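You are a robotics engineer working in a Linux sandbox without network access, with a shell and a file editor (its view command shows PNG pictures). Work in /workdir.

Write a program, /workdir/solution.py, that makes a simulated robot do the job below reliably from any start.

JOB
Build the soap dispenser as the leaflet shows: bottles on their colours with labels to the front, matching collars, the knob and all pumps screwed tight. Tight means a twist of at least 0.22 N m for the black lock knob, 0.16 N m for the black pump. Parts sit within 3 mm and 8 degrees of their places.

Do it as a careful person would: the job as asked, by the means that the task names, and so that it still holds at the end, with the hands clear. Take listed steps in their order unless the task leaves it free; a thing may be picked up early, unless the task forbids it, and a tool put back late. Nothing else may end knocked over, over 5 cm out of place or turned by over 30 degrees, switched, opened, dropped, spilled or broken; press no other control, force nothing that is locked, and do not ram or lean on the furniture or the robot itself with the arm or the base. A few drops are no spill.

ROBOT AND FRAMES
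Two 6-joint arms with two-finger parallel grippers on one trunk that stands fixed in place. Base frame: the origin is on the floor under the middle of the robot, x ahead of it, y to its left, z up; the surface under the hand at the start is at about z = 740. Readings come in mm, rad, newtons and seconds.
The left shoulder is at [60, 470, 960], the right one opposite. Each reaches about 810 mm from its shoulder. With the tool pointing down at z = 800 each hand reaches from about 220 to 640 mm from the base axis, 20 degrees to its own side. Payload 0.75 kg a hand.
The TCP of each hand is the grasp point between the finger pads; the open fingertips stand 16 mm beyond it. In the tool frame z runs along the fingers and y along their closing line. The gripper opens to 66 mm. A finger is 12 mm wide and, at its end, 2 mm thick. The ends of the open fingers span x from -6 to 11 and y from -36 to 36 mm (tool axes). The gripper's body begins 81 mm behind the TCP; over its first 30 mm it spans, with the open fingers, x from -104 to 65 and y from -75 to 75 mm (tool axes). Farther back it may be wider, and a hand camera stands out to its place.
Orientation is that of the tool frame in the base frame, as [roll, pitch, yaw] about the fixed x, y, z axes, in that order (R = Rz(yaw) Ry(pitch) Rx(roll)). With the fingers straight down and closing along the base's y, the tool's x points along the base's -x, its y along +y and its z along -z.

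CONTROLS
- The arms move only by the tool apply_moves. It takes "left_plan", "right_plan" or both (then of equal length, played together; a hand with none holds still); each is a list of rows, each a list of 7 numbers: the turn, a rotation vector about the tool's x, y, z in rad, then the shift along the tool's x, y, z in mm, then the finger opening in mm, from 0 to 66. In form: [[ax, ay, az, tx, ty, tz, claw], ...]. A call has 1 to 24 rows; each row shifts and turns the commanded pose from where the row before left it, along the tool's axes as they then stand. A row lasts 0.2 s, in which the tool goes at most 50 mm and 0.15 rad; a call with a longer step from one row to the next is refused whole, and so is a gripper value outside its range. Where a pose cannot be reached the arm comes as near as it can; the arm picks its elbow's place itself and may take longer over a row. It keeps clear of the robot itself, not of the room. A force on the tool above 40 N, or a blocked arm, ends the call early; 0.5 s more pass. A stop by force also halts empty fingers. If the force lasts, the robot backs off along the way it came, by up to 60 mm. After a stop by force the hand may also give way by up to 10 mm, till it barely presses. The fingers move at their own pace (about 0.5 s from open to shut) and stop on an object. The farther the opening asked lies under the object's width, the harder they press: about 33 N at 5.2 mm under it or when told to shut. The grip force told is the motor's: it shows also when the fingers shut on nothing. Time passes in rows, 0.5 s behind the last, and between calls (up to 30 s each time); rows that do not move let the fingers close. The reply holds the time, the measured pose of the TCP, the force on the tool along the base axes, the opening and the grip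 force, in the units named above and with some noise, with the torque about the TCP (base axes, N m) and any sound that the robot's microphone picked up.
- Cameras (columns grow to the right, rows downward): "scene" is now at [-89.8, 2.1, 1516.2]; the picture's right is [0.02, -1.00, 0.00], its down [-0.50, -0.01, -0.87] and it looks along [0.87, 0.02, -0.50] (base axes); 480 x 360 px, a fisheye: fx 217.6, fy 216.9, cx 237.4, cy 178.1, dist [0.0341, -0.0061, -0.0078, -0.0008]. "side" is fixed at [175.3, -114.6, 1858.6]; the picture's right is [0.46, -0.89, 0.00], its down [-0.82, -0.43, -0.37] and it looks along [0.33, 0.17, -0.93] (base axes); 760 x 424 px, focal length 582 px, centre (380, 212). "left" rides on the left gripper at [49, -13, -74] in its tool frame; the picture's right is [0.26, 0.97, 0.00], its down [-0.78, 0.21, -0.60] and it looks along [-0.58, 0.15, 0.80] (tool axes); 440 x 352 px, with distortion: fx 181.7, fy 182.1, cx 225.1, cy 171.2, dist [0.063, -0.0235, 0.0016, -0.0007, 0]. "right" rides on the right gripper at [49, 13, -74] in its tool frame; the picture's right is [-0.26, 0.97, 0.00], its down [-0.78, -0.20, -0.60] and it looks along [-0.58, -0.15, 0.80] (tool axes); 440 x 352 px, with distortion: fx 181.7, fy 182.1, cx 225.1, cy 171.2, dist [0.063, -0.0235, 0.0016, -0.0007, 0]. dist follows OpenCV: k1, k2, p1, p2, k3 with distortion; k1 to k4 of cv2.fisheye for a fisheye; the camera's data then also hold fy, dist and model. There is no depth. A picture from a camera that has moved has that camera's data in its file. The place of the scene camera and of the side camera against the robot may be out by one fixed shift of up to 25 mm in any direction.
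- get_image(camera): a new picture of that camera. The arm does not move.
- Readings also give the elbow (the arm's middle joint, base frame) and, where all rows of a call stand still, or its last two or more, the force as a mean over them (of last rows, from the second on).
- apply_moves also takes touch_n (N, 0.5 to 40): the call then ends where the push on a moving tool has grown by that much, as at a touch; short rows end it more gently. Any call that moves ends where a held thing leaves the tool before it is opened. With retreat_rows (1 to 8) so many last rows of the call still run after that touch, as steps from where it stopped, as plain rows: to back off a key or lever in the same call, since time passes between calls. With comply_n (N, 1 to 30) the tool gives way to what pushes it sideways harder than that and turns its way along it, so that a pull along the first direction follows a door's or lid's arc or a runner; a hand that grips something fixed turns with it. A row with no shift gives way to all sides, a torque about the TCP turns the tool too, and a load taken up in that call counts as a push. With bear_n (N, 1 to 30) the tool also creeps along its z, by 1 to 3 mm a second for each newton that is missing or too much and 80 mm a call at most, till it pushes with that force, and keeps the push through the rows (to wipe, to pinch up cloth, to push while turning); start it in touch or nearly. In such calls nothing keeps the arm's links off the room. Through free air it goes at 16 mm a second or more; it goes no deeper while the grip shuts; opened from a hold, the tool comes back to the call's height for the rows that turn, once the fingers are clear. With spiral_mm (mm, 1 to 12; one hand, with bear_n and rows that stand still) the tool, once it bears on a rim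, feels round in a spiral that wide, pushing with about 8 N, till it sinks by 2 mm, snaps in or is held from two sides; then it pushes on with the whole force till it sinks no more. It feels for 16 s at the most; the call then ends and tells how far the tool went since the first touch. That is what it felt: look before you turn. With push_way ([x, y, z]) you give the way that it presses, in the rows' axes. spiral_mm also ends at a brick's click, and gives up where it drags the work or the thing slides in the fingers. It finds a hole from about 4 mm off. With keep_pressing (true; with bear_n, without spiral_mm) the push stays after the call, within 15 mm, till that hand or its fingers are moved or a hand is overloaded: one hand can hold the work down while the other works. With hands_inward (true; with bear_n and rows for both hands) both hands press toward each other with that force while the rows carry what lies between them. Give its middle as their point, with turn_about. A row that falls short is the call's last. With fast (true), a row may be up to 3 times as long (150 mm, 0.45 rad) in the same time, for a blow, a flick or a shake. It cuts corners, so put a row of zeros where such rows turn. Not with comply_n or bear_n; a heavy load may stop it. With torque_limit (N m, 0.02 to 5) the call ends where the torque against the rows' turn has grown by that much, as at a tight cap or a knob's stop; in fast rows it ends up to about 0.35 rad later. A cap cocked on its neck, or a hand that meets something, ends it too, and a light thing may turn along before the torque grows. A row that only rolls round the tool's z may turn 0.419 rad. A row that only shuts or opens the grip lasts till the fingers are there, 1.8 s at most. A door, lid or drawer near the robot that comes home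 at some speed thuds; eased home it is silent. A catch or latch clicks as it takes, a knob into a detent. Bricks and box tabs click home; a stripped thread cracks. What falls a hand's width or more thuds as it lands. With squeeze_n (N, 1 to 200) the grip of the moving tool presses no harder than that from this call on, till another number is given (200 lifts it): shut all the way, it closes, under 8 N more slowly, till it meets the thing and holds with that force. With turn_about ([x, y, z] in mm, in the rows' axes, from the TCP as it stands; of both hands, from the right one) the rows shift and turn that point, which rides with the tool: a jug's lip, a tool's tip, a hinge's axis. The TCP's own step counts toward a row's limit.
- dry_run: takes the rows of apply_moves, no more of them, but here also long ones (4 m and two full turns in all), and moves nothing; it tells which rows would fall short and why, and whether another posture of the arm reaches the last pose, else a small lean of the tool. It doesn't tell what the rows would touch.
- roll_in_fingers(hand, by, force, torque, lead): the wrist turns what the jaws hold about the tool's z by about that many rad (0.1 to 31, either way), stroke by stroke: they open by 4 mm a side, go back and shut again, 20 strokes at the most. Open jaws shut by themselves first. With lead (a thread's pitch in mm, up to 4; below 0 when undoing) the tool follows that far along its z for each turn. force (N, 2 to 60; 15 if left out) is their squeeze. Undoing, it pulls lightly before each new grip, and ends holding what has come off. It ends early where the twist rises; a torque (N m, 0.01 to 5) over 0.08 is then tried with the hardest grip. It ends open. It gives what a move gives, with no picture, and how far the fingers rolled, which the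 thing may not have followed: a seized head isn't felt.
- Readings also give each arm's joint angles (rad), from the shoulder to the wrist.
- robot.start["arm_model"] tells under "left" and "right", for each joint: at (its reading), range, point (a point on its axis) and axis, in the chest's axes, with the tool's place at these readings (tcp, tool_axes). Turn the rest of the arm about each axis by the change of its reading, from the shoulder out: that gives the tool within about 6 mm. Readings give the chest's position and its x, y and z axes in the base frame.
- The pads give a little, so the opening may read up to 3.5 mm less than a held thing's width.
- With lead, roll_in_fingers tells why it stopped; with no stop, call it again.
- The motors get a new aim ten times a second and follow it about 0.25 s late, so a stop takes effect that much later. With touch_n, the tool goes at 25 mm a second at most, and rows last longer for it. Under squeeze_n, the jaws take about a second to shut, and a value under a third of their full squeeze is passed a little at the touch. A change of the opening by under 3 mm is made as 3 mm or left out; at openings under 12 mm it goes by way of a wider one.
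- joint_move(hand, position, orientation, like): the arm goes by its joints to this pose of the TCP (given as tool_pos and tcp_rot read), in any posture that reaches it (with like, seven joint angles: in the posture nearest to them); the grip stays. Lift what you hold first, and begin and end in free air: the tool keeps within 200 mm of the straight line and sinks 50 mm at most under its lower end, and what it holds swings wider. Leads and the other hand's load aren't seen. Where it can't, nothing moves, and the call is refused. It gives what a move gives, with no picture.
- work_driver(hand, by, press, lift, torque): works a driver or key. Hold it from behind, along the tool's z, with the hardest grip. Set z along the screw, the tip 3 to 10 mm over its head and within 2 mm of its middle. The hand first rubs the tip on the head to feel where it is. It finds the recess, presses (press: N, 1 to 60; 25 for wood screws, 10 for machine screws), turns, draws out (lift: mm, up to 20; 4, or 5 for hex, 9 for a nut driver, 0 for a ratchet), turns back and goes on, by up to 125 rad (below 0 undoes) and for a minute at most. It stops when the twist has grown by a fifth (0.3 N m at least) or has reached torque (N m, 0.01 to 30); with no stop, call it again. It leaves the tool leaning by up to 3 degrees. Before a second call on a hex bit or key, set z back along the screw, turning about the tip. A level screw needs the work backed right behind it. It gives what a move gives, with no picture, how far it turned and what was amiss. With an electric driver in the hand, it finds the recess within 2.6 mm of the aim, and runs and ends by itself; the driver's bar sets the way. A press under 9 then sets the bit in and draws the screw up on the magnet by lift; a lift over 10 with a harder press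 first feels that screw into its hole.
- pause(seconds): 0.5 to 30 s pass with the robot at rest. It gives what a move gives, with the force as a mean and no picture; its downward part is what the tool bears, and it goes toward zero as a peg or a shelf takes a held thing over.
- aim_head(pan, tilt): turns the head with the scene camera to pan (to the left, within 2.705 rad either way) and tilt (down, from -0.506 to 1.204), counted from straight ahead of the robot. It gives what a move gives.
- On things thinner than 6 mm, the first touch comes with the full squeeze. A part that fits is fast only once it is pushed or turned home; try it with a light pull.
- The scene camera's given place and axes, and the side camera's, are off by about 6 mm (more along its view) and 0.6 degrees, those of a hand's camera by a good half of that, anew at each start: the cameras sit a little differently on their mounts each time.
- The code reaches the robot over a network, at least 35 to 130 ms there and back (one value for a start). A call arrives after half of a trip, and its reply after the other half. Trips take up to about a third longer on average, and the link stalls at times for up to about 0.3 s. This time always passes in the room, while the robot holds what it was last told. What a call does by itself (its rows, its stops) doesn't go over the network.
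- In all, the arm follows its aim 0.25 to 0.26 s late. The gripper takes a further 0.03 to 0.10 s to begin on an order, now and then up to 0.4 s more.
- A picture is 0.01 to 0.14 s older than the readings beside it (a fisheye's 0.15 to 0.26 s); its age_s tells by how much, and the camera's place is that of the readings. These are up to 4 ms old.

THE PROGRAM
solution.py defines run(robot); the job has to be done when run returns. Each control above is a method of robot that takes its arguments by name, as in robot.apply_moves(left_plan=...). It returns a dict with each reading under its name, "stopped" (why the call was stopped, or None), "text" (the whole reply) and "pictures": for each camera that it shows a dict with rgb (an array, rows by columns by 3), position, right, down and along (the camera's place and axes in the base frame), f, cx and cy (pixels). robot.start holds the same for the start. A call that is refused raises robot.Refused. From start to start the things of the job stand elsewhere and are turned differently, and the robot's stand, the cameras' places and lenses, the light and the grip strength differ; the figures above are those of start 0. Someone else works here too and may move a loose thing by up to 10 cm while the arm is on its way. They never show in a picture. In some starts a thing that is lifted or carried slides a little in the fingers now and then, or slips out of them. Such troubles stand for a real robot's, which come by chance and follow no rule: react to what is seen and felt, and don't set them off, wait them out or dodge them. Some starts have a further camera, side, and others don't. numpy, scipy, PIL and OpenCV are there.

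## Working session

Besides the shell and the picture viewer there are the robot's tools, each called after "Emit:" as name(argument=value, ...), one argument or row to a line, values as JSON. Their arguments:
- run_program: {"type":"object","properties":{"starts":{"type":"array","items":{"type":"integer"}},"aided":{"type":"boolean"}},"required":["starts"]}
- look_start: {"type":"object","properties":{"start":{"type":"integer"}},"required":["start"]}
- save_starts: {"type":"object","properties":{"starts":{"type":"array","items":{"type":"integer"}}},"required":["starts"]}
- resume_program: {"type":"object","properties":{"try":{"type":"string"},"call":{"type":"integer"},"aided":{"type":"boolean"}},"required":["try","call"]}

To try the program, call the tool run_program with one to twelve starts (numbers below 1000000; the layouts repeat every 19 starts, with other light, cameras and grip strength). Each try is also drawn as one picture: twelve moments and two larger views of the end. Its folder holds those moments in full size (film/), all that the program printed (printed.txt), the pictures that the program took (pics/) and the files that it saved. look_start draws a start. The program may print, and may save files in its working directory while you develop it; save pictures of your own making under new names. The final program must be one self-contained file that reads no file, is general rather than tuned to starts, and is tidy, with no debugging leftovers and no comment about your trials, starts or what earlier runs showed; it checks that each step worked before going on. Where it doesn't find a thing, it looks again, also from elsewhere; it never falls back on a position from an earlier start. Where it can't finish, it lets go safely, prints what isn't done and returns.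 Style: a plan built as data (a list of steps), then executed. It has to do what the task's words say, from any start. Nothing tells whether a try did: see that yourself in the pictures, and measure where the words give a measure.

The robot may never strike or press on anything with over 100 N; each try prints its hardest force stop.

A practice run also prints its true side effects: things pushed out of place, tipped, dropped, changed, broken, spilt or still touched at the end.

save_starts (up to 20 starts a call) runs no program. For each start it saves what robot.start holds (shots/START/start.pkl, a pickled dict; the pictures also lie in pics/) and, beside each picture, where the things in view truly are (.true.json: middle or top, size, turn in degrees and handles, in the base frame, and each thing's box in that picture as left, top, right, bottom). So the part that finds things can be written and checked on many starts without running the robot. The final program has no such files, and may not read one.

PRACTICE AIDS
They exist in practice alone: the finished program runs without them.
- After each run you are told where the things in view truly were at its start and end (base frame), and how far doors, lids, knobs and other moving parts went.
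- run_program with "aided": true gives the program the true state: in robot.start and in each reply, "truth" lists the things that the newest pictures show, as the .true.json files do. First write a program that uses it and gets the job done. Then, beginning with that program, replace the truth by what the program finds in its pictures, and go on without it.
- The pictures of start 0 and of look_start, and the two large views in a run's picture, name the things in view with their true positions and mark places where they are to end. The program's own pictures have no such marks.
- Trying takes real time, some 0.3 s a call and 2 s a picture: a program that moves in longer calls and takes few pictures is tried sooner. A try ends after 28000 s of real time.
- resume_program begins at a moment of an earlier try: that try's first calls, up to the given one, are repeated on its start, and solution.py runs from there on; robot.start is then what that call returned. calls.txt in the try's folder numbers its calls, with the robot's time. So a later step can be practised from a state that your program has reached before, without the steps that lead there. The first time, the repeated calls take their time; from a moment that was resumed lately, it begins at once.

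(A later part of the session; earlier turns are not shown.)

```bash
cd /workdir; cat src/70_cell.py src/90_run.py
```

```text
# ---------------------------------------------------------------- looking and moving

LARGE = ("leaflet", "rack", *BOTTLES, "stand")
SMALL = ("plate", *COLLARS, "pump", "pump", "pump", "knob")
SURVEY_VIEWS = [("right", 470, -540, 0.0), ("right", 330, -300, 1.2), ("right", 500, -280, -0.6), ("right", 380, -70, 0.3),
                ("left", 300, 330, 0.6), ("left", 500, 300, -0.9), ("left", 340, 60, 1.2), ("left", 480, 60, 0.0)]


def patch(x, y, reach):
    """Points on a square of the table."""
    return np.mgrid[-1:1:5j, -1:1:5j, 0:1].reshape(3, -1).T * reach + [x, y, TABLE + 15]


class Cell:
    """The robot, and what it knows of the things on the table."""

    def __init__(self, robot):
        self.link, self.belief = Link(robot), Belief()
        self.arms = {side: Arm(self.link, side, self.belief) for side in SIDE}
        self.head, self.tried, self.ground, self.unseen = Camera(self.belief), None, None, list(SURVEY_VIEWS)
        self.things = [Thing(self.belief, kind) for kind in ("room", "rest", *LARGE, *SMALL)]
        self.thing("room").put(np.eye(4), SURE)
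        for arm in self.arms.values():
            self.view_from(arm, robot.start["pictures"][arm.side])

    def thing(self, kind):
        return next(thing for thing in self.things if thing.kind == kind)

    def held_by(self, arm):
        return next((thing for thing in self.things if thing.known and thing.carrier is arm.hand), None)

    def scenery(self, *without, more=()):
        """What a hand has to keep clear of; a wall may stand close beyond the outermost things."""
        things = [thing for thing in self.things if thing.known and not thing.held]
        ys = [thing.pose()[1, 3] for thing in things]
        walls = [fixture("wall", frame(p=(0, y, 0))) for y in (min(-725, min(ys) - 150), max(725, max(ys) + 150))]
        return Scenery([thing for thing in (*things, *walls, *more) if thing not in without])

    def view_from(self, arm, picture):
        arm.hand.note_posture()
        view = View(picture, arm.camera, arm.hand, arm.width())
        if arm.width() > OPEN - 1:
            arm.camera.mounted = arm.camera.mounted or fit_mount(view, self.belief)
            arm.camera.last_open_view = view
        return view

    def look_over(self):
        """Seeks the large things with the head's camera."""
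        picture = self.link.call("get_image", camera="scene")["pictures"]["scene"]
        self.head.mount(picture, SCENE_CAMERA_DOUBT)
        view = View(picture, self.head)
        found = [thing for thing in map(self.thing, LARGE) if not thing.known and search(view, thing, self.things, self.belief)]
        fit(view, found, self.things, self.belief)
        for thing in found:
            thing.doubt(0.4 * STANDING)

    def look(self, arm, seeking=()):
        """Brings the belief up to date from a picture of the hand's camera; gives the things that it confirms."""
        view = self.view_from(arm, self.link.call("get_image", camera=arm.side)["pictures"][arm.side])
        seen = observe(view, self.things, self.belief)
        for thing, (match, size) in seen.items():
            if match > 0.5 or size > 30 and view.is_near(thing):
                asked = 0.65 if thing in seeking and thing.kind == "pump" else 0.5 if thing.held else 0.35
                thing.astray = match < asked and not thing.fixed
        missing = [thing for thing in self.things if thing.kind in LOOKOUTS and (thing.astray and thing in seen or thing in seeking)]
        failed, found = set(), []
        for thing in missing:
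            if thing.kind not in failed and (thing.astray or not thing.known):
                near = None if thing in seeking else thing.pose()[:3, 3]
                found.append(thing) if search(view, thing, self.things, self.belief, near) else failed.add(thing.kind)
        if found:
            seen.update(fit(view, found, self.things, self.belief))
        if self.thing("plate") in found and not self.thing("rest").known:
            self.thing("rest").put(lifted(self.thing("plate").pose(), -REST_TOP), SURE, self.thing("plate"))
        confirmed = [thing for thing, (match, size) in seen.items() if match > 0.5 and size >= 12]
        for thing in confirmed:
            if thing.kind in LABELLED:
                note_label(view, thing, Scenery(self.things))
            if thing.kind == "pump":
                note_spout(view, thing, Scenery(self.things))
        return confirmed

    def park(self, arm):
        if not arm.parked:
            self.move(arm, frame(pointing(0.6 * SIDE[arm.side]), (250, -580 * SIDE[arm.side], 1060)))
            arm.parked = True

    def travel(self, arm, goal):
        """Takes a hand to a goal through free air, with the other arm out of the way."""
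        for other in self.arms.values():
            if other is not arm:
                self.park(other)
        arm.parked = False
        self.move(arm, goal)

    def move(self, arm, goal):
        held = self.held_by(arm)
        load = apply(inverse(arm.pose()) @ held.pose(), held.shape.skin) if held else np.zeros((0, 3))
        if not arm.follow(timed(arm.side, route(arm, self.scenery(), goal, load))):
            raise Trouble(f"the {arm.side} arm was stopped on its way")

    def look_at(self, points, sides=tuple(SIDE), seeking=(), **wishes):
        """Looks at points from the best viewpoint of the given arms."""
        options = [(cost + 0.7 * arm.parked, arm, tool) for side in sides if not self.held_by(self.arms[side])
                   for cost, arm, tool in viewpoints(self.arms[side], self.scenery(), points, **wishes)[:3]]
        for _, arm, tool in sorted(options, key=lambda option: option[0]):
            arm.claw = OPEN
            with contextlib.suppress(NoWay):
                self.travel(arm, tool)
                return self.look(arm, seeking)
        return []

    def confirm(self, thing, arm):
        """Makes sure that a thing is where it is believed to be, from the hand's place or else from others."""
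        if thing in self.look(arm):
            return
        for yaw in (None, 1.0, -1.0):
            if thing in self.look_at(apply(thing.pose(), thing.shape.skin[::7]), [arm.side], yaw=yaw):
                return
        thing.astray = True
        raise Trouble(f"the {thing.kind} is not where it should be")

    def inspect(self, thing):
        """Looks at a thing closely, from three sides."""
        for yaw in (0.0, 1.0, -1.0):
            self.look_at(apply(thing.pose(), thing.shape.skin[::7]), seeking=[thing], yaw=yaw, distances=(130, 170))

    def seek(self, thing):
        """Looks over the table, spot by spot and from several sides, till a thing is found."""
        rack = self.thing("rack")
        hints = [thing.pose()[:3, 3]] if thing.known else []
        if thing.kind == "pump" and rack.known:
            hints += [apply(rack.pose(), (x, 0, 0)) for x in (-150, 150, 0)]
        spots = [np.array([x, y, TABLE]) for x in (270, 430, 590) for y in range(-600, 601, 200)]
        spots = hints + sorted(spots, key=lambda spot: min(norm(spot - hint) for hint in hints or [spots[3]]))
        views = [(spot, yaw) for spot in hints for yaw in (0.0, 1.2, -1.2)] + [(spot, yaw) for yaw in (0.0, 1.2) for spot in spots]
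        for spot, yaw in views:
            if thing.known and not thing.astray:
                return
            self.look_at(patch(*spot[:2], 90), seeking=[thing], yaw=yaw)
        if thing.astray or not thing.known:
            raise Trouble(f"the {thing.kind} was not found")

    def seek_label(self, bottle):
        """Looks at a bottle's unseen faces till the label's face is known."""
        for attempt in range(5):
            if bottle.shape is LABELLED[bottle.kind]:
                return
            faces = [bottle.pose() @ frame(rz(k * np.pi / 2)) for k in range(4) if bottle.votes[k] > -0.6]
            faces = sorted(faces or [bottle.pose()], key=lambda face: -face[0, 1])
            face = faces[attempt // 2 % len(faces)]
            self.look_at(apply(face, LABEL_POINTS), facing=-face[:3, 1] @ rz(0.5 * (attempt % 2)))
        if bottle.shape is not LABELLED[bottle.kind]:
            raise Trouble(f"the label of the {bottle.kind} was not found")


# ---------------------------------------------------------------- the job

Step = namedtuple("Step", "action kind place rims words")
ATTEMPTS = 10


def build_plan(stand):
    """The leaflet's steps in its order; each arm starts with the pocket that is farthest from it."""
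    rightward = sorted(COLOURS, key=lambda colour: -apply(stand.pose(), (POCKET_X[colour], 0, 0))[1])
    plan = [Step(make_room, "pump", None, (), "move the pumps clear of the stand")]
    plan += [Step(fit_part, f"{colour} bottle", (POCKET_X[colour], POCKET_Y, FLOOR), (15,), f"stand the {colour} bottle on its colour")
             for colour in reversed(rightward)]
    plan += [Step(fit_part, "plate", (0, POCKET_Y, SHOULDERS), (27, 18), "lay the lock plate over the necks"),
             Step(fit_part, "knob", (0, POST_Y, STUD_TOP - 6), (6,), "set the lock knob on the post"),
             Step(tighten, "knob", (0, POST_Y, PLATE_TOP), (), "screw the lock knob tight")]
    plan += [Step(fit_part, f"{colour} collar", (POCKET_X[colour], POCKET_Y, PLATE_TOP), (23,), f"put the {colour} collar on its bottle")
             for colour in reversed(rightward)]
    for colour in rightward:
        neck = (POCKET_X[colour], POCKET_Y, NECK_TOP - 8)
        plan += [Step(fit_part, "pump", neck, (102, 31, 8), f"set a pump into the {colour} bottle"),
                 Step(tighten, "pump", neck, (), f"screw the pump of the {colour} bottle tight")]
    return plan


def recover(cell):
    """After trouble: notes what has left the fingers, and takes the hand out of its tight spot."""
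    if cell.tried:
        cell.tried[0].shunned.append(cell.tried[1])
    for arm in cell.arms.values():
        held = cell.held_by(arm)
        if held and holds(arm, held):
            for _ in range(2):
                bottom = apply(held.pose(), held.shape.skin)[:, 2].min()
                arm.go(within_reach(arm.side, lifted(arm.pose(), np.clip(TABLE + 155 - bottom, 5, 120))), 12.0, free=False)
                held.doubt(2 * GRIPPED)
                cell.look(arm)
            continue
        if held:
            note_fall(held)
        if not arm.parked:
            arm.let_go(arm.claw or min(arm.width() + 24, OPEN), 50 if arm.pose()[2, 3] < CRUISE + 30 else 0)


def perform(cell, step):
    for _ in range(ATTEMPTS):
        cell.tried = None
        try:
            if step.action(cell, step):
                return
        except Trouble as trouble:
            print(f"While trying to {step.words}: {trouble}.")
            recover(cell)
    raise Trouble(f"it was not possible to {step.words}")


def finish(cell):
    """Sets down what a hand still holds, and takes both hands away."""
    for arm in cell.arms.values():
        held = cell.held_by(arm)
        if held:
            set_aside(cell, held)
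        cell.park(arm)


def run(robot):
    cell, plan = Cell(robot), None
    try:
        perform(cell, Step(survey, None, None, (), "find the things"))
        plan = build_plan(cell.thing("stand"))
        while plan:
            perform(cell, plan[0])
            plan.pop(0)
        print("The dispenser is built.")
    except (Trouble, robot.Refused) as trouble:
        print(f"Giving up: {trouble}. Not done:", "; ".join(step.words for step in plan) if plan else "the whole job")
    try:
        finish(cell)
    except (Trouble, robot.Refused) as trouble:
        print(f"The hands could not be cleared: {trouble}.")
```

```bash
cd /workdir; cat src/50_vision.py src/55_search.py
```

```text
# ---------------------------------------------------------------- pictures

# Of two tints that meet at an outline, the earlier one tells what to look for.
ORDER = {tint: rank for rank, tint in enumerate(("shade", *TINTS[:-1], None))}
CONTRASTS = np.array([[1, 0, -1], [-0.8, 1.6, -0.8], [-1, 0, 1], [-0.4] * 3, [0.4] * 3, [1, 0, -1], [0.33] * 3, [-0.4] * 3])
BLEED = np.array([0.3, 0.3, 0.3, 0.22, 0.0, 0.1, 0.0, 0.3])  # pixels that a tint loses to its surroundings
TELLING = np.array([1, 1, 1, 1, 0.4, 1, 1, 1])  # white parts look grey in the shade
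NEAR = 450.0  # a thing farther from the camera is not judged by its match
# A finger at y > 0 with the jaws shut: its straight outlines (ends and outward way), and its two convex parts.
FINGER_EDGES = np.array([[[8.3, 2.5, 14.63], [13.4, 12.69, -9.99], [1, 1, 0]], [[5.35, 0, 16.26], [-1.77, -0.18, 15.81], [0, 0, 1]],
                         [[-4.0, 0.51, 9.69], [-16.95, 4.15, -25.93], [-1, 0, 0]]])
FINGER_PARTS = [np.array(part) + [0.5, 0, -0.8] for part in (
    [[7.5, 0, 17], [7.6, 2, 17], [-2.5, 0, 17], [-2.5, 2, 17], [19, 5, -36], [18.6, 24, -36], [-27, 7, -52], [-27, 28, -52]],
    [[15, 4, -24], [15, 19, -24], [26, 6, -42], [26, 29, -42], [27, 7, -52], [27, 30, -52], [-27, 7, -52], [-27, 30, -52],
     [-27, 8, -80], [-27, 30, -80], [15, 8, -68], [15, 30, -68]])]


def ramp(value, low, high):
    return np.clip((value - low) / (high - low), 0, 1)


class Outline:
    """Outline samples of one thing, in its frame, each with the tint that marks it and that tint's side."""

    def __init__(self, thing, points, tangents, outward, tints, signs):
        self.thing, self.points, self.tangents, self.outward = thing, points, tangents, outward
        self.tints, self.signs = tints, signs

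    def __len__(self):
        return len(self.points)

    def only(self, chosen):
        return Outline(self.thing, *(a[chosen] for a in (self.points, self.tangents, self.outward, self.tints, self.signs)))


class View:
    """A picture and the camera that took it."""

    def __init__(self, picture, camera, hand=None, opening=OPEN):
        self.lens, self.camera, self.hand, self.opening = picture, camera, hand, opening
        self.height, self.width = picture["rgb"].shape[:2]
        self.refresh()
        rgb = cv2.GaussianBlur(picture["rgb"].astype(np.float32), (0, 0), 0.6)
        self.mask_fingers()
        rgb /= self.table_colour(rgb)
        light = rgb.mean(2)
        self.light, self.contrast = light + 0.15, np.einsum("hwc,kc->khw", rgb, CONTRASTS).astype(np.float32)
        red, green, blue = np.moveaxis(rgb, 2, 0) / (light + 0.1)
        level = np.log(light + 0.05)
        self.likeness = np.array([
            ramp(red - blue, 0.2, 0.7) * ramp(red - green, 0.15, 0.45),
            ramp(green - np.maximum(red, blue), 0.06, 0.3), ramp(blue - red, 0.12, 0.5),
            ramp(light, 0.85, 0.3) * ramp(np.ptp(rgb, axis=2), 0.25, 0.15), ramp(light, 1.0, 1.35),
            ramp(red - blue, 0.2, 0.5) * ramp(red - green, 0.5, 0.38), 4 * level, -2 * level], np.float32)

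    def refresh(self):
        self.pose, self.twists = self.camera.place()
        self.eye = self.pose[:3, 3]

    def is_near(self, thing):
        return norm(thing.pose()[:3, 3] - self.eye) < NEAR

    def project(self, points):
        return self.through_lens((points - self.eye) @ self.pose[:3, :3])

    def through_lens(self, local):
        flat = local[..., :2] / np.maximum(local[..., 2:], 0.5)
        k, square = self.lens["dist"], np.sum(flat ** 2, -1, keepdims=True)
        if self.lens["model"] == "fisheye":
            angle = np.arctan(np.sqrt(square))
            flat = flat * angle / np.sqrt(square + 1e-12) * np.polyval([*k[3::-1], 1], angle ** 2)
        else:
            skew = np.array([k[3], k[2]])
            flat = flat * (np.polyval([k[4], k[1], k[0], 1], np.minimum(square, 3)) + 2 * np.clip(flat, -2, 2) @ skew[:, None]) \
                + np.minimum(square, 3) * skew
        return flat * [self.lens["f"], self.lens["fy"]] + [self.lens["cx"], self.lens["cy"]]

    def on_level(self, pixels, z):
        """Where the rays of pixels meet a level plane."""
        matrix = np.array([[self.lens["f"], 0, self.lens["cx"]], [0, self.lens["fy"], self.lens["cy"]], [0, 0, 1]])
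        undistort = cv2.fisheye.undistortPoints if self.lens["model"] == "fisheye" else cv2.undistortPoints
        flat = undistort(np.asarray(pixels, float).reshape(-1, 1, 2), matrix, np.array(self.lens["dist"], float))[:, 0]
        rays = np.c_[flat, np.ones(len(flat))] @ self.pose[:3, :3].T
        return self.eye + rays * (z - self.eye[2]) / np.minimum(rays[:, 2:], -1e-3)

    def mask_fingers(self):
        hidden = np.zeros((self.height, self.width), np.uint8)
        for side in (-1, 1) if self.hand else ():
            for part in FINGER_PARTS:
                corners = (part + [0, self.opening / 2, 0]) * [1, side, 1]
                lines = corners[:, None, None] + (corners[None, :, None] - corners[:, None, None]) * np.linspace(0, 0.5, 5)[:, None]
                pixels = self.project(apply(self.hand.place()[0], lines.reshape(-1, 3)))
                cv2.fillConvexPoly(hidden, cv2.convexHull(np.clip(pixels, -2000, 2000).astype(np.int32)), 1)
        self.clear = 1 - cv2.dilate(hidden, np.ones((5, 5), np.uint8))
        self.clear[[0, 1, -2, -1], :] = self.clear[:, [0, 1, -2, -1]] = 0

    def table_colour(self, rgb):
        """The camera's colour of the bare table, from its pictures so far."""
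        spots = np.mgrid[220:700:12, -550:550:12, TABLE:TABLE + 1].reshape(3, -1).T
        pixels = self.project(spots)
        seen = self.pick(rgb, pixels[self.pick(self.clear, pixels) > 0])
        if len(seen) > 300 and self.eye[2] > TABLE + 270:
            self.camera.greys.append(np.median(seen, 0))
        return np.median(self.camera.greys or [np.median(rgb, (0, 1))], 0).astype(np.float32)

    def pick(self, image, pixels, layers=None):
        u = np.clip(pixels[..., 0] + 0.5, 0, self.width - 1).astype(int)
        v = np.clip(pixels[..., 1] + 0.5, 0, self.height - 1).astype(int)
        return image[v, u] if layers is None else image[layers, v, u]

    def blend(self, images, layers, pixels):
        corner = np.floor(pixels)
        u, v = np.moveaxis(pixels - corner, -1, 0)
        return sum(weight * self.pick(images, corner + step, layers) for step, weight in
                   (((0, 0), (1 - u) * (1 - v)), ((1, 0), u * (1 - v)), ((0, 1), (1 - u) * v), ((1, 1), u * v)))

    def image_of(self, outline, pose):
        """The samples' places in the room and the picture, their normals, lengths and the pixels in a mm."""
        points = apply(pose, outline.points)
        pixels = self.project(points)
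        along = self.project(apply(pose, outline.points + 0.1 * outline.tangents)) - pixels
        across = self.project(apply(pose, outline.points + 0.1 * outline.outward)) - pixels
        normals = unit(along[:, ::-1] * [1, -1])
        scale = 10 * np.sum(normals * across, 1)
        return points, pixels, normals * np.sign(scale)[:, None], 10 * norm(along), np.abs(scale) + 1e-6

    def bare_outline(self, thing, pose, spacing):
        """A thing's outline, spacing pixels apart, as if nothing hid it; and the solid of each sample."""
        points, tangents, outward, owner = thing.shape.outline(apply(inverse(pose), self.eye))
        outline = Outline(thing, points, tangents, outward, thing.shape.tints[owner], np.ones(len(points)))
        chosen = np.diff(np.cumsum(self.image_of(outline, pose)[3]) // spacing, prepend=-1) > 0
        return outline.only(chosen), owner[chosen]

    def trace(self, thing, scenery):
        """The part of a thing's outline that this picture should show."""
        pose = thing.pose()
        outline, owner = self.bare_outline(thing, pose, 2.0)
        points, pixels, normals, _, scale = self.image_of(outline, pose)
        shown = np.all([self.pick(self.clear, pixels + k * normals) > 0 for k in (-1.5, 1.5)], 0)
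        shown &= (points - self.eye) @ self.pose[:3, 2] > 25
        outline, owner, points, step = outline.only(shown), owner[shown], points[shown], np.maximum(1.2, 1.5 / scale[shown])
        outward = outline.outward @ pose[:3, :3].T
        depth = np.minimum(step, np.array([solid.half.min() for solid in thing.shape.solids])[owner])
        beside = np.r_[points - depth[:, None] * outward, points + step[:, None] * outward]
        inside, outside = scenery.first_hits(self.eye, beside)[0].reshape(2, -1)
        ranks, tints = np.array([ORDER[solid.tint] for solid in scenery.solids] + [ORDER[None]]), scenery.tints
        own = ranks[inside] < ranks[outside]
        outline.tints, outline.signs = np.where(own, tints[inside], tints[outside]), np.where(own, 1, -1)
        return outline.only((inside == scenery.first[thing] + owner) & (ranks[inside] != ranks[outside]))

    def finger_outline(self):
        rows = [[*(a + (b - a) * share + [0, self.opening / 2, 0]) * [1, side, 1], *(b - a) * [1, side, 1] / 10, *out * [1, side, 1]]
                for side in (-1, 1) for a, b, out in FINGER_EDGES for share in np.linspace(0, 1, 14)]
        points, tangents, outward = np.hsplit(np.array(rows), 3)
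        return Outline(self.hand, points, tangents, unit(outward), np.full(len(rows), TINTS.index("black")), np.ones(len(rows)))

    def agreement(self, tints, signs, pixels, across):
        """From -1 to 1: how well the tints on both sides of pixels match an outline there."""
        step = self.pick(self.likeness, pixels - across, tints) - self.pick(self.likeness, pixels + across, tints)
        step = np.clip(np.where(tints == METAL, np.abs(step), signs * step), -1, 1)
        return np.where(self.pick(self.clear, pixels) > 0, step, 0.2)

    def edges_near(self, outline, pixels, normals, reach):
        """How far along its normal each sample's edge lies, and how plain that edge is."""
        offsets = np.arange(-reach - 1.5, reach + 1.6, 0.5)
        probes = pixels[:, None] + normals[:, None] * offsets[:, None]
        profile = self.blend(self.contrast, outline.tints[:, None], probes)
        step = (profile[:, :-4] - profile[:, 4:]) / self.pick(self.light, pixels)[:, None]
        step = np.where(outline.tints[:, None] == METAL, np.abs(step), outline.signs[:, None] * step)
        left, middle, right = step[:, :-2], step[:, 1:-1], step[:, 2:]
        peaks = middle * ((middle >= left) & (middle > right))
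        best = np.argmax(peaks * np.exp(-0.5 * (offsets[3:-3] / (reach + 0.5)) ** 2), 1)[:, None]
        left, middle, right, peak = (np.take_along_axis(a, best, 1)[:, 0] for a in (left, middle, right, peaks))
        found = offsets[3:-3][best[:, 0]] + 0.25 * np.clip((right - left) / np.maximum(2 * middle - left - right, 1e-6), -1, 1)
        return found + outline.signs * BLEED[outline.tints], ramp(peak, 0.04, 0.16)

    def slopes(self, outline):
        """The samples in the picture, and how their pixels move with each correction."""
        pose, twists = outline.thing.place()
        points, pixels, normals, _, scale = self.image_of(outline, pose)
        gradient = np.stack([self.project(points + 0.1 * axis) - pixels for axis in np.eye(3)], -1) * 10
        return pixels, normals, scale, np.concatenate([np.cross(points[:, None], gradient), gradient], -1) @ (twists - self.twists)

    def align(self, outlines, belief):
        """Tries shifts along the most doubtful ways and moves the belief to the one that matches best."""
        pixels, normals, _, slopes = (np.concatenate(a) for a in zip(*map(self.slopes, outlines)))
        some = slice(None, None, len(pixels) // 250 + 1)
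        tints, signs = (np.concatenate([getattr(o, name) for o in outlines])[some] for name in ("tints", "signs"))
        pixels, normals, slopes = pixels[some], normals[some], slopes[some]
        flat = slopes.reshape(-1, slopes.shape[-1])
        variances, ways = np.linalg.eigh(flat @ belief.spread @ flat.T)
        sizes = np.sqrt(np.maximum(variances[-3:], 1e-9) / len(pixels))
        if sizes[-1] < 1.0:
            return
        modes = belief.spread @ flat.T @ ways[:, -3:] / np.sqrt(np.maximum(variances[-3:], 1e-9))
        gap = max(2.0, sizes.prod() ** (1 / 3) / 3.5)
        trials = np.stack(np.meshgrid(*[np.arange(-(3.5 * s // gap), 3.5 * s // gap + 1) * gap / s for s in sizes]), -1).reshape(-1, 3)
        moved = pixels + np.einsum("nik,tk->tni", slopes @ modes, trials)
        scores = self.agreement(tints, signs, moved, gap * normals).mean(1) - 0.006 * np.sum(trials ** 2, 1)
        belief.state += modes @ trials[np.argmax(scores)]
        self.refresh()

    def refine(self, outlines, belief, prior, reaches):
        """Draws the outlines onto the edges; gives the new covariance."""
        for reach in reaches:
            information, pull = 0, 0
            for outline in outlines:
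                pixels, normals, scale, slopes = self.slopes(outline)
                found, plain = self.edges_near(outline, pixels, normals, reach)
                noise = np.hypot(0.35, 0.25 * scale) * np.where(outline.tints == METAL, 2, 1)
                weights = plain / (1 + (found / (0.3 * reach + 0.5 * noise)) ** 2)
                weights /= noise ** 2 * max(1, plain.sum() / 12)
                slopes = np.einsum("ni,nik->nk", normals, slopes)
                information = information + slopes.T @ (weights[:, None] * slopes)
                pull = pull + slopes.T @ (weights * (found + slopes @ (belief.state - prior)))
            spread = np.linalg.solve(np.eye(len(prior)) + belief.spread @ information, belief.spread)
            belief.state = prior + spread @ pull
            self.refresh()
        return (spread + spread.T) / 2

    def match(self, outline):
        """The share of an outline that lies on edges of the right tint."""
        _, pixels, normals, _, scale = self.image_of(outline, outline.thing.place()[0])
        found, plain = self.edges_near(outline, pixels, normals, 2.5)
        tinted = ramp(self.agreement(outline.tints, outline.signs, pixels, np.maximum(1.5, 1.5 * scale)[:, None] * normals), 0.02, 0.2)
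        return np.average(plain * tinted * (np.abs(found) < 1.2 + 0.5 * scale), weights=TELLING[outline.tints])


def fit(view, sought, things, belief, least=0.45):
    """Fits things to a picture. Gives the match and the outline's size of each that the picture should show."""
    def outlines():
        scenery = Scenery(things)
        return [outline for outline in (view.trace(thing, scenery) for thing in sought) if len(outline) >= 8]

    view.refresh()
    prior, shown = belief.state.copy(), outlines()
    if shown:
        view.align(shown, belief)
        view.refine(outlines() or shown, belief, prior, (6, 4, 3))
        shown = outlines()
    good = [outline for outline in shown if view.match(outline) > least]
    if good:
        belief.spread = view.refine(good, belief, prior, (3, 2, 2))
    else:
        belief.state = prior
        view.refresh()
    return {outline.thing: (view.match(outline), len(outline)) for outline in shown}


def quality(seen):
    return sum(match * size ** 0.5 for match, size in seen.values()) / (sum(size ** 0.5 for _, size in seen.values()) + 2)


def refit(view, seen, sought, things, belief, start, doubts, gain):
    """Fits again from start with more doubt, and keeps that only where it matches clearly better."""
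    kept = belief.saved()
    belief.restore(start)
    for part, doubt in doubts:
        belief.fade(part, 1.0, doubt)
    again = fit(view, sought, things, belief)
    if quality(again) > max(0.55, quality({thing: seen[thing] for thing in sought if thing in seen}) + gain):
        return {**{thing: seen[thing] for thing in seen if thing not in sought}, **again}
    belief.restore(kept)
    view.refresh()
    return seen


def observe(view, things, belief):
    """Fits the known things to a picture, allowing for a camera or single things that are farther off than believed."""
    sought = [thing for thing in things if thing.known and len(thing.shape.edges) and not (view.hand and thing.kind == "leaflet")]
    start = belief.saved()
    seen = fit(view, sought, things, belief)
    if view.hand and seen and quality(seen) < 0.65:
        doubts = [(view.hand.lasting, 0.4 * JOINT_DOUBT)] + [(thing.part, 0.3 * thing.slack) for thing in seen]
        seen = refit(view, seen, sought, things, belief, start, doubts, 0.1)
    for thing in sought:
        family = [other for other in sought if thing in (other, other.carrier)]
        for scale in (1, 3.5):
            shown = {other: seen[other] for other in family if other in seen}
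            if view.is_near(thing) and sum(size for _, size in shown.values()) > 20 and quality(shown) < 0.5:
                doubts = [(thing.part, scale * thing.slack * [1, 1, 1, 1, 1, 1 / scale])]
                seen = refit(view, seen, family, things, belief, belief.saved(), doubts, 0.2)
    return seen


def fit_mount(view, belief):
    """Finds where the hand's camera sits from the open fingers in its picture."""
    prior, fingers = belief.state.copy(), view.finger_outline()
    view.clear[:] = 1
    for _ in range(3):
        view.align([fingers], belief)
        spread = view.refine([fingers], belief, prior, (8, 6, 4, 3, 2))
        found = view.match(fingers) > 0.85
        if found:
            break
    belief.state, belief.spread = (belief.state, spread) if found else (prior, belief.spread)
    view.refresh()
    view.mask_fingers()
    return found


# ---------------------------------------------------------------- finding things anywhere in a picture

WORK_AREA = np.array([[150.0, -760.0], [860.0, 680.0]])
LABEL_POINTS = np.mgrid[-15:16:6, -26.3:-26, 34:80:9].reshape(3, -1).T


class Lookout:
    """How to seek a kind of thing: the tint at a mark on it, the size of a search cell, the ways it may rest, the merit asked."""

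    def __init__(self, tint, mark, cell, rests, least, doubt=STANDING, reach=720):
        self.tint, self.mark, self.cell = TINTS.index(tint), np.array(mark, float), cell
        self.rests, self.least, self.doubt, self.reach = rests, least, doubt, reach


def headings(count, span=2 * np.pi, first=0.0, height=0.0, tilt=np.eye(3)):
    return [frame(rz(first + span * k / count) @ tilt, (0, 0, TABLE + height)) for k in range(count)]


LYING_PUMPS = [rest for roll in (0.37, 2.77) for rest in headings(24, height=16.4, tilt=ry(1.53) @ rz(roll))]
LYING_BOTTLES = headings(24, height=26, tilt=ry(np.pi / 2))
LOOKOUTS = {
    "leaflet": Lookout("white", (0, -29, 132), 80, headings(11, 1.4, -2.2), 0.4, STANDING * [1, 1, 1, 2, 2, 1], 1100),
    "rack": Lookout("wood", (0, 0, RACK_TOP), 50, headings(20, np.pi), 0.6),
    "stand": Lookout("green", (0, POCKET_Y, FLOOR), 40, headings(48), 0.55),
    "plate": Lookout("metal", (22, 0, 4), 50, headings(48, height=REST_TOP), 0.68),
    "knob": Lookout("black", (0, 0, 12), 30, headings(1), 0.85),
    "pump": Lookout("black", (0, 0, 9), 30, LYING_PUMPS, 0.68, LYING),
    **{f"{colour} bottle": Lookout(colour, (0, 0, 80), 40, headings(7, np.pi / 2), 0.55) for colour in COLOURS},
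    **{f"{colour} collar": Lookout(colour, (0, 0, 9), 30, headings(1), 0.75) for colour in COLOURS},
}
AFTER_A_FALL = {
    "plate": Lookout("metal", (22, 0, 4), 50, headings(48), 0.68),
    **{f"{colour} bottle": Lookout(colour, (0, 0, 70), 50, LYING_BOTTLES, 0.55, LYING) for colour in COLOURS},
}


def search_cells(view, lookout, scenery, near):
    """Middles of the cells in which the picture shows the tint of a mark and no known thing explains it."""
    level = apply(lookout.rests[0], lookout.mark)[2]
    likeness = view.likeness[lookout.tint]
    if lookout.tint == METAL:
        likeness = likeness - cv2.blur(likeness, (31, 31))
    pixels = np.argwhere((likeness > 0.25) & (view.clear > 0))[:, ::-1]
    if not len(pixels):
        return []
    points = view.on_level(pixels[::len(pixels) // 6000 + 1], level)
    points = points[np.all((points[:, :2] > WORK_AREA[0]) & (points[:, :2] < WORK_AREA[1]), 1)]
    points = points[np.min([norm((points - shoulder(side))[:, :2]) for side in SIDE], 0) < lookout.reach]
    if near is not None:
        points = points[norm(points[:, :2] - near[:2]) < 190]
    hits, depths = scenery.first_hits(view.eye, points)
    points = points[(hits < 0) | ((scenery.tints[hits] != lookout.tint) & (depths > norm(points - view.eye)))]
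    cells, counts = np.unique(np.round(points[:, :2] / lookout.cell), axis=0, return_counts=True)
    return [np.r_[cells[k] * lookout.cell, level] for k in np.argsort(-counts)[:60] if counts[k] > 1]


def best_shift(view, thing, pose, mark, reach):
    """The level shift of a pose at which its outline agrees best with the picture: agreement and new pose."""
    spot = apply(pose, mark)
    pixel = view.project(spot)
    rate = max(np.sqrt(abs(np.linalg.det(view.project(spot + np.eye(3)[:2]) - pixel))), 0.05)
    step = max(reach / 4, 1 / rate)
    outline, _ = view.bare_outline(thing, pose, max(1.5, rate * norm(np.ptp(thing.shape.skin, axis=0)) / 25))
    _, pixels, normals, _, _ = view.image_of(outline, pose)
    offsets = np.arange(-np.ceil(reach / step), np.ceil(reach / step) + 1) * step
    shifts = np.stack(np.meshgrid(offsets, offsets, [0]), -1).reshape(-1, 3)
    moved = pixels + (view.project(spot + shifts) - pixel)[:, None]
    scores = view.agreement(outline.tints, outline.signs, moved, max(1.2, 0.8 * step * rate) * normals).mean(1)
    return scores.max(), shifted(pose, shifts[np.argmax(scores)])


def guesses_on_table(view, thing, lookout, scenery, near):
    """Poses that a loose thing may have: agreement, pose, doubt and carrier."""
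    poses = [shifted(rest, (cell - apply(rest, lookout.mark)) * [1, 1, 0])
             for cell in search_cells(view, lookout, scenery, near) for rest in lookout.rests]
    return [(*best_shift(view, thing, pose, lookout.mark, lookout.cell / 2), lookout.doubt, None) for pose in poses]


def guesses_in_rack(view, thing, rack):
    poses = [rack.pose() @ frame(rz(angle), (x, 0, RACK_TOP)) for x in RACK_HOLES for angle in np.arange(16) * np.pi / 8]
    return [(*best_shift(view, thing, pose, (0, 0, 25), 2.0), PERCHED, rack) for pose in poses]


def guesses_in_fingers(view, thing):
    """A held thing may have swung about the closing line, and slid along the fingers."""
    tool = thing.carrier.place()[0]
    poses = [tool @ frame(ry(swing), (0, 0, thing.handling.depth + slide)) @ frame(p=(0, 0, -thing.handling.depth)) @ inverse(tool) @ thing.pose()
             for swing in np.arange(-12, 13) * 0.1 for slide in (-6, 0, 6)]
    return [(*best_shift(view, thing, pose, thing.handling.pinch, 5.0), GRIPPED, thing.carrier) for pose in poses]


def guesses_on_seat(view, thing):
    """A thing that was set on another may have stuck on its way down, askew."""
    tilts = [np.eye(3)] + [turned(tilt * rz(k * np.pi / 4)[0]) for tilt in (0.2, 0.4) for k in range(8)]
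    poses = [lifted(thing.pose() @ frame(tilt), rise) for tilt in tilts for rise in (0, 8, 16, 24)]
    return [(*best_shift(view, thing, pose, LOOKOUTS[thing.kind].mark, 5.0), 2 * PERCHED, thing.carrier) for pose in poses]


def try_guess(view, probe, things, belief, pose, doubt, carrier):
    """Fits a guess to the picture and takes it back; gives its merit and its fitted pose."""
    saved = belief.saved()
    probe.put(pose, doubt, carrier)
    prior, merit = belief.state.copy(), 0.0
    for reaches in ((5, 4, 3), (3, 2), ()):
        outline = view.trace(probe, Scenery([*things, probe]))
        if len(outline) < 8:
            break
        if reaches:
            view.refine([outline], belief, prior, reaches)
        else:
            whole = len(view.bare_outline(probe, probe.pose(), 2.0)[0])
            merit = view.match(outline) * min(1.0, len(outline) / np.clip(0.6 * whole, 22, 45 if carrier else 70)) ** 0.5
    pose = probe.pose()
    belief.restore(saved)
    view.refresh()
    return merit, pose


def search(view, thing, things, belief, near=None):
    """Seeks a thing all over a picture, or near a place, and puts it where it is found."""
    probe, things = copy.copy(thing), [other for other in things if other is not thing and not other.astray]
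    probe.shape, scenery = SHAPES[thing.kind], Scenery(things)
    if thing.held:
        guesses = guesses_in_fingers(view, probe)
    else:
        guesses = guesses_on_table(view, probe, LOOKOUTS[thing.kind], scenery, near)
        if thing.fallen and thing.kind in AFTER_A_FALL:
            guesses += guesses_on_table(view, probe, AFTER_A_FALL[thing.kind], scenery, near)
        if thing.carrier and thing.carrier.kind == "stand":
            guesses += guesses_on_seat(view, probe)
        if thing.kind == "pump":
            guesses += [guess for rack in things if rack.kind == "rack" and rack.known for guess in guesses_in_rack(view, probe, rack)]
    tried, best = [], (LOOKOUTS[thing.kind].least, None)
    for agreement, pose, doubt, carrier in sorted(guesses, key=lambda guess: -guess[0])[:300]:
        skin = apply(pose, probe.shape.skin)
        if agreement < 0.15 or len(tried) == 10:
            break
        if any(norm(skin - other).max() < 14 for other in tried) or sum(norm(skin - other).min() < 60 for other in tried) > 3:
            continue
        room = 0 if carrier else 8
        if scenery.gaps(apply(pose, [LOOKOUTS[thing.kind].mark]), floor=0)[0] > room and scenery.gaps(skin, floor=0).min() > -12:
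            tried.append(skin)
            merit, fitted = try_guess(view, probe, things, belief, pose, doubt, carrier)
            if merit > best[0]:
                best = merit, (fitted, doubt, carrier)
    if best[1]:
        thing.put(*best[1])
        if not thing.carrier:
            thing.shape, thing.votes = probe.shape, np.zeros(4)
    return bool(best[1])


def label_votes(view, bottle, scenery):
    """For each of a bottle's four faces: above 0 where the picture shows paper, below 0 where it shows none."""
    votes, own = np.zeros(4), scenery.first[bottle] + np.arange(len(bottle.shape.solids))
    for k in range(4):
        face = bottle.pose() @ frame(rz(k * np.pi / 2))
        points = apply(face, LABEL_POINTS)
        pixels = view.project(points)
        shown = (view.pick(view.clear, pixels) > 0) & np.isin(scenery.first_hits(view.eye, points)[0], own)
        facing = unit(view.eye - points.mean(0)) @ -face[:3, 1]
        if facing > 0.15 and shown.sum() > 8:
            bare = np.mean(view.pick(view.likeness[bottle.shape.tints[0]], pixels[shown]) > 0.6)
            votes[k] = (1 - 2 * bare) * min(1.0, shown.mean() * cv2.contourArea(cv2.convexHull(pixels.astype(np.float32))) / 40)
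    return votes


def note_label(view, bottle, scenery):
    """Once the label's face is seen, or the three others are, the bottle's frame is turned to have it in front."""
    bottle.votes = np.clip(bottle.votes + label_votes(view, bottle, scenery), -1.5, 1.5)
    face = int(np.argmax(bottle.votes))
    if bottle.votes[face] > 0.6 or (np.sort(bottle.votes)[2] < -0.6 < bottle.votes[face]):
        bottle.rest, bottle.votes = bottle.rest @ frame(rz(face * np.pi / 2)), np.roll(bottle.votes, -face)
        bottle.shape = LABELLED[bottle.kind]


def note_spout(view, pump, scenery):
    """Turns a pump about its axis where the picture shows its spout elsewhere than believed."""
    turns = np.array([frame(rz(angle)) for angle in np.arange(72) * np.pi / 36])
    lines = np.mgrid[-8:9:8, -31:-16:3.5, 40:41].reshape(3, -1).T
    points = apply_each(pump.pose() @ turns, lines)
    pixels = view.project(points)
    shown = (view.pick(view.clear, pixels) > 0).reshape(72, 3, -1)
    black = view.pick(view.likeness[TINTS.index("black")], pixels).reshape(72, 3, -1)
    believed = points[0].reshape(3, -1, 3)[1]
    open_to_view = shown[0, 1] & (scenery.first_hits(view.eye, believed)[1] > norm(believed - view.eye) - 12)
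    if open_to_view.sum() >= 3 and black[0, 1, open_to_view].mean() < 0.35:
        scores = (shown[:, 1] * black[:, 1] * (1 - (black[:, 0] + black[:, 2]) / 2)).mean(1) * (points[..., 2].min(1) > TABLE - 8)
        best = np.argmax(scores + 0.5 * (np.roll(scores, 1) + np.roll(scores, -1)))
        if scores[best] > 0.4:
            pump.put(pump.pose() @ turns[best], np.maximum(pump.slack, TURNED) * 0.5, pump.carrier)
```

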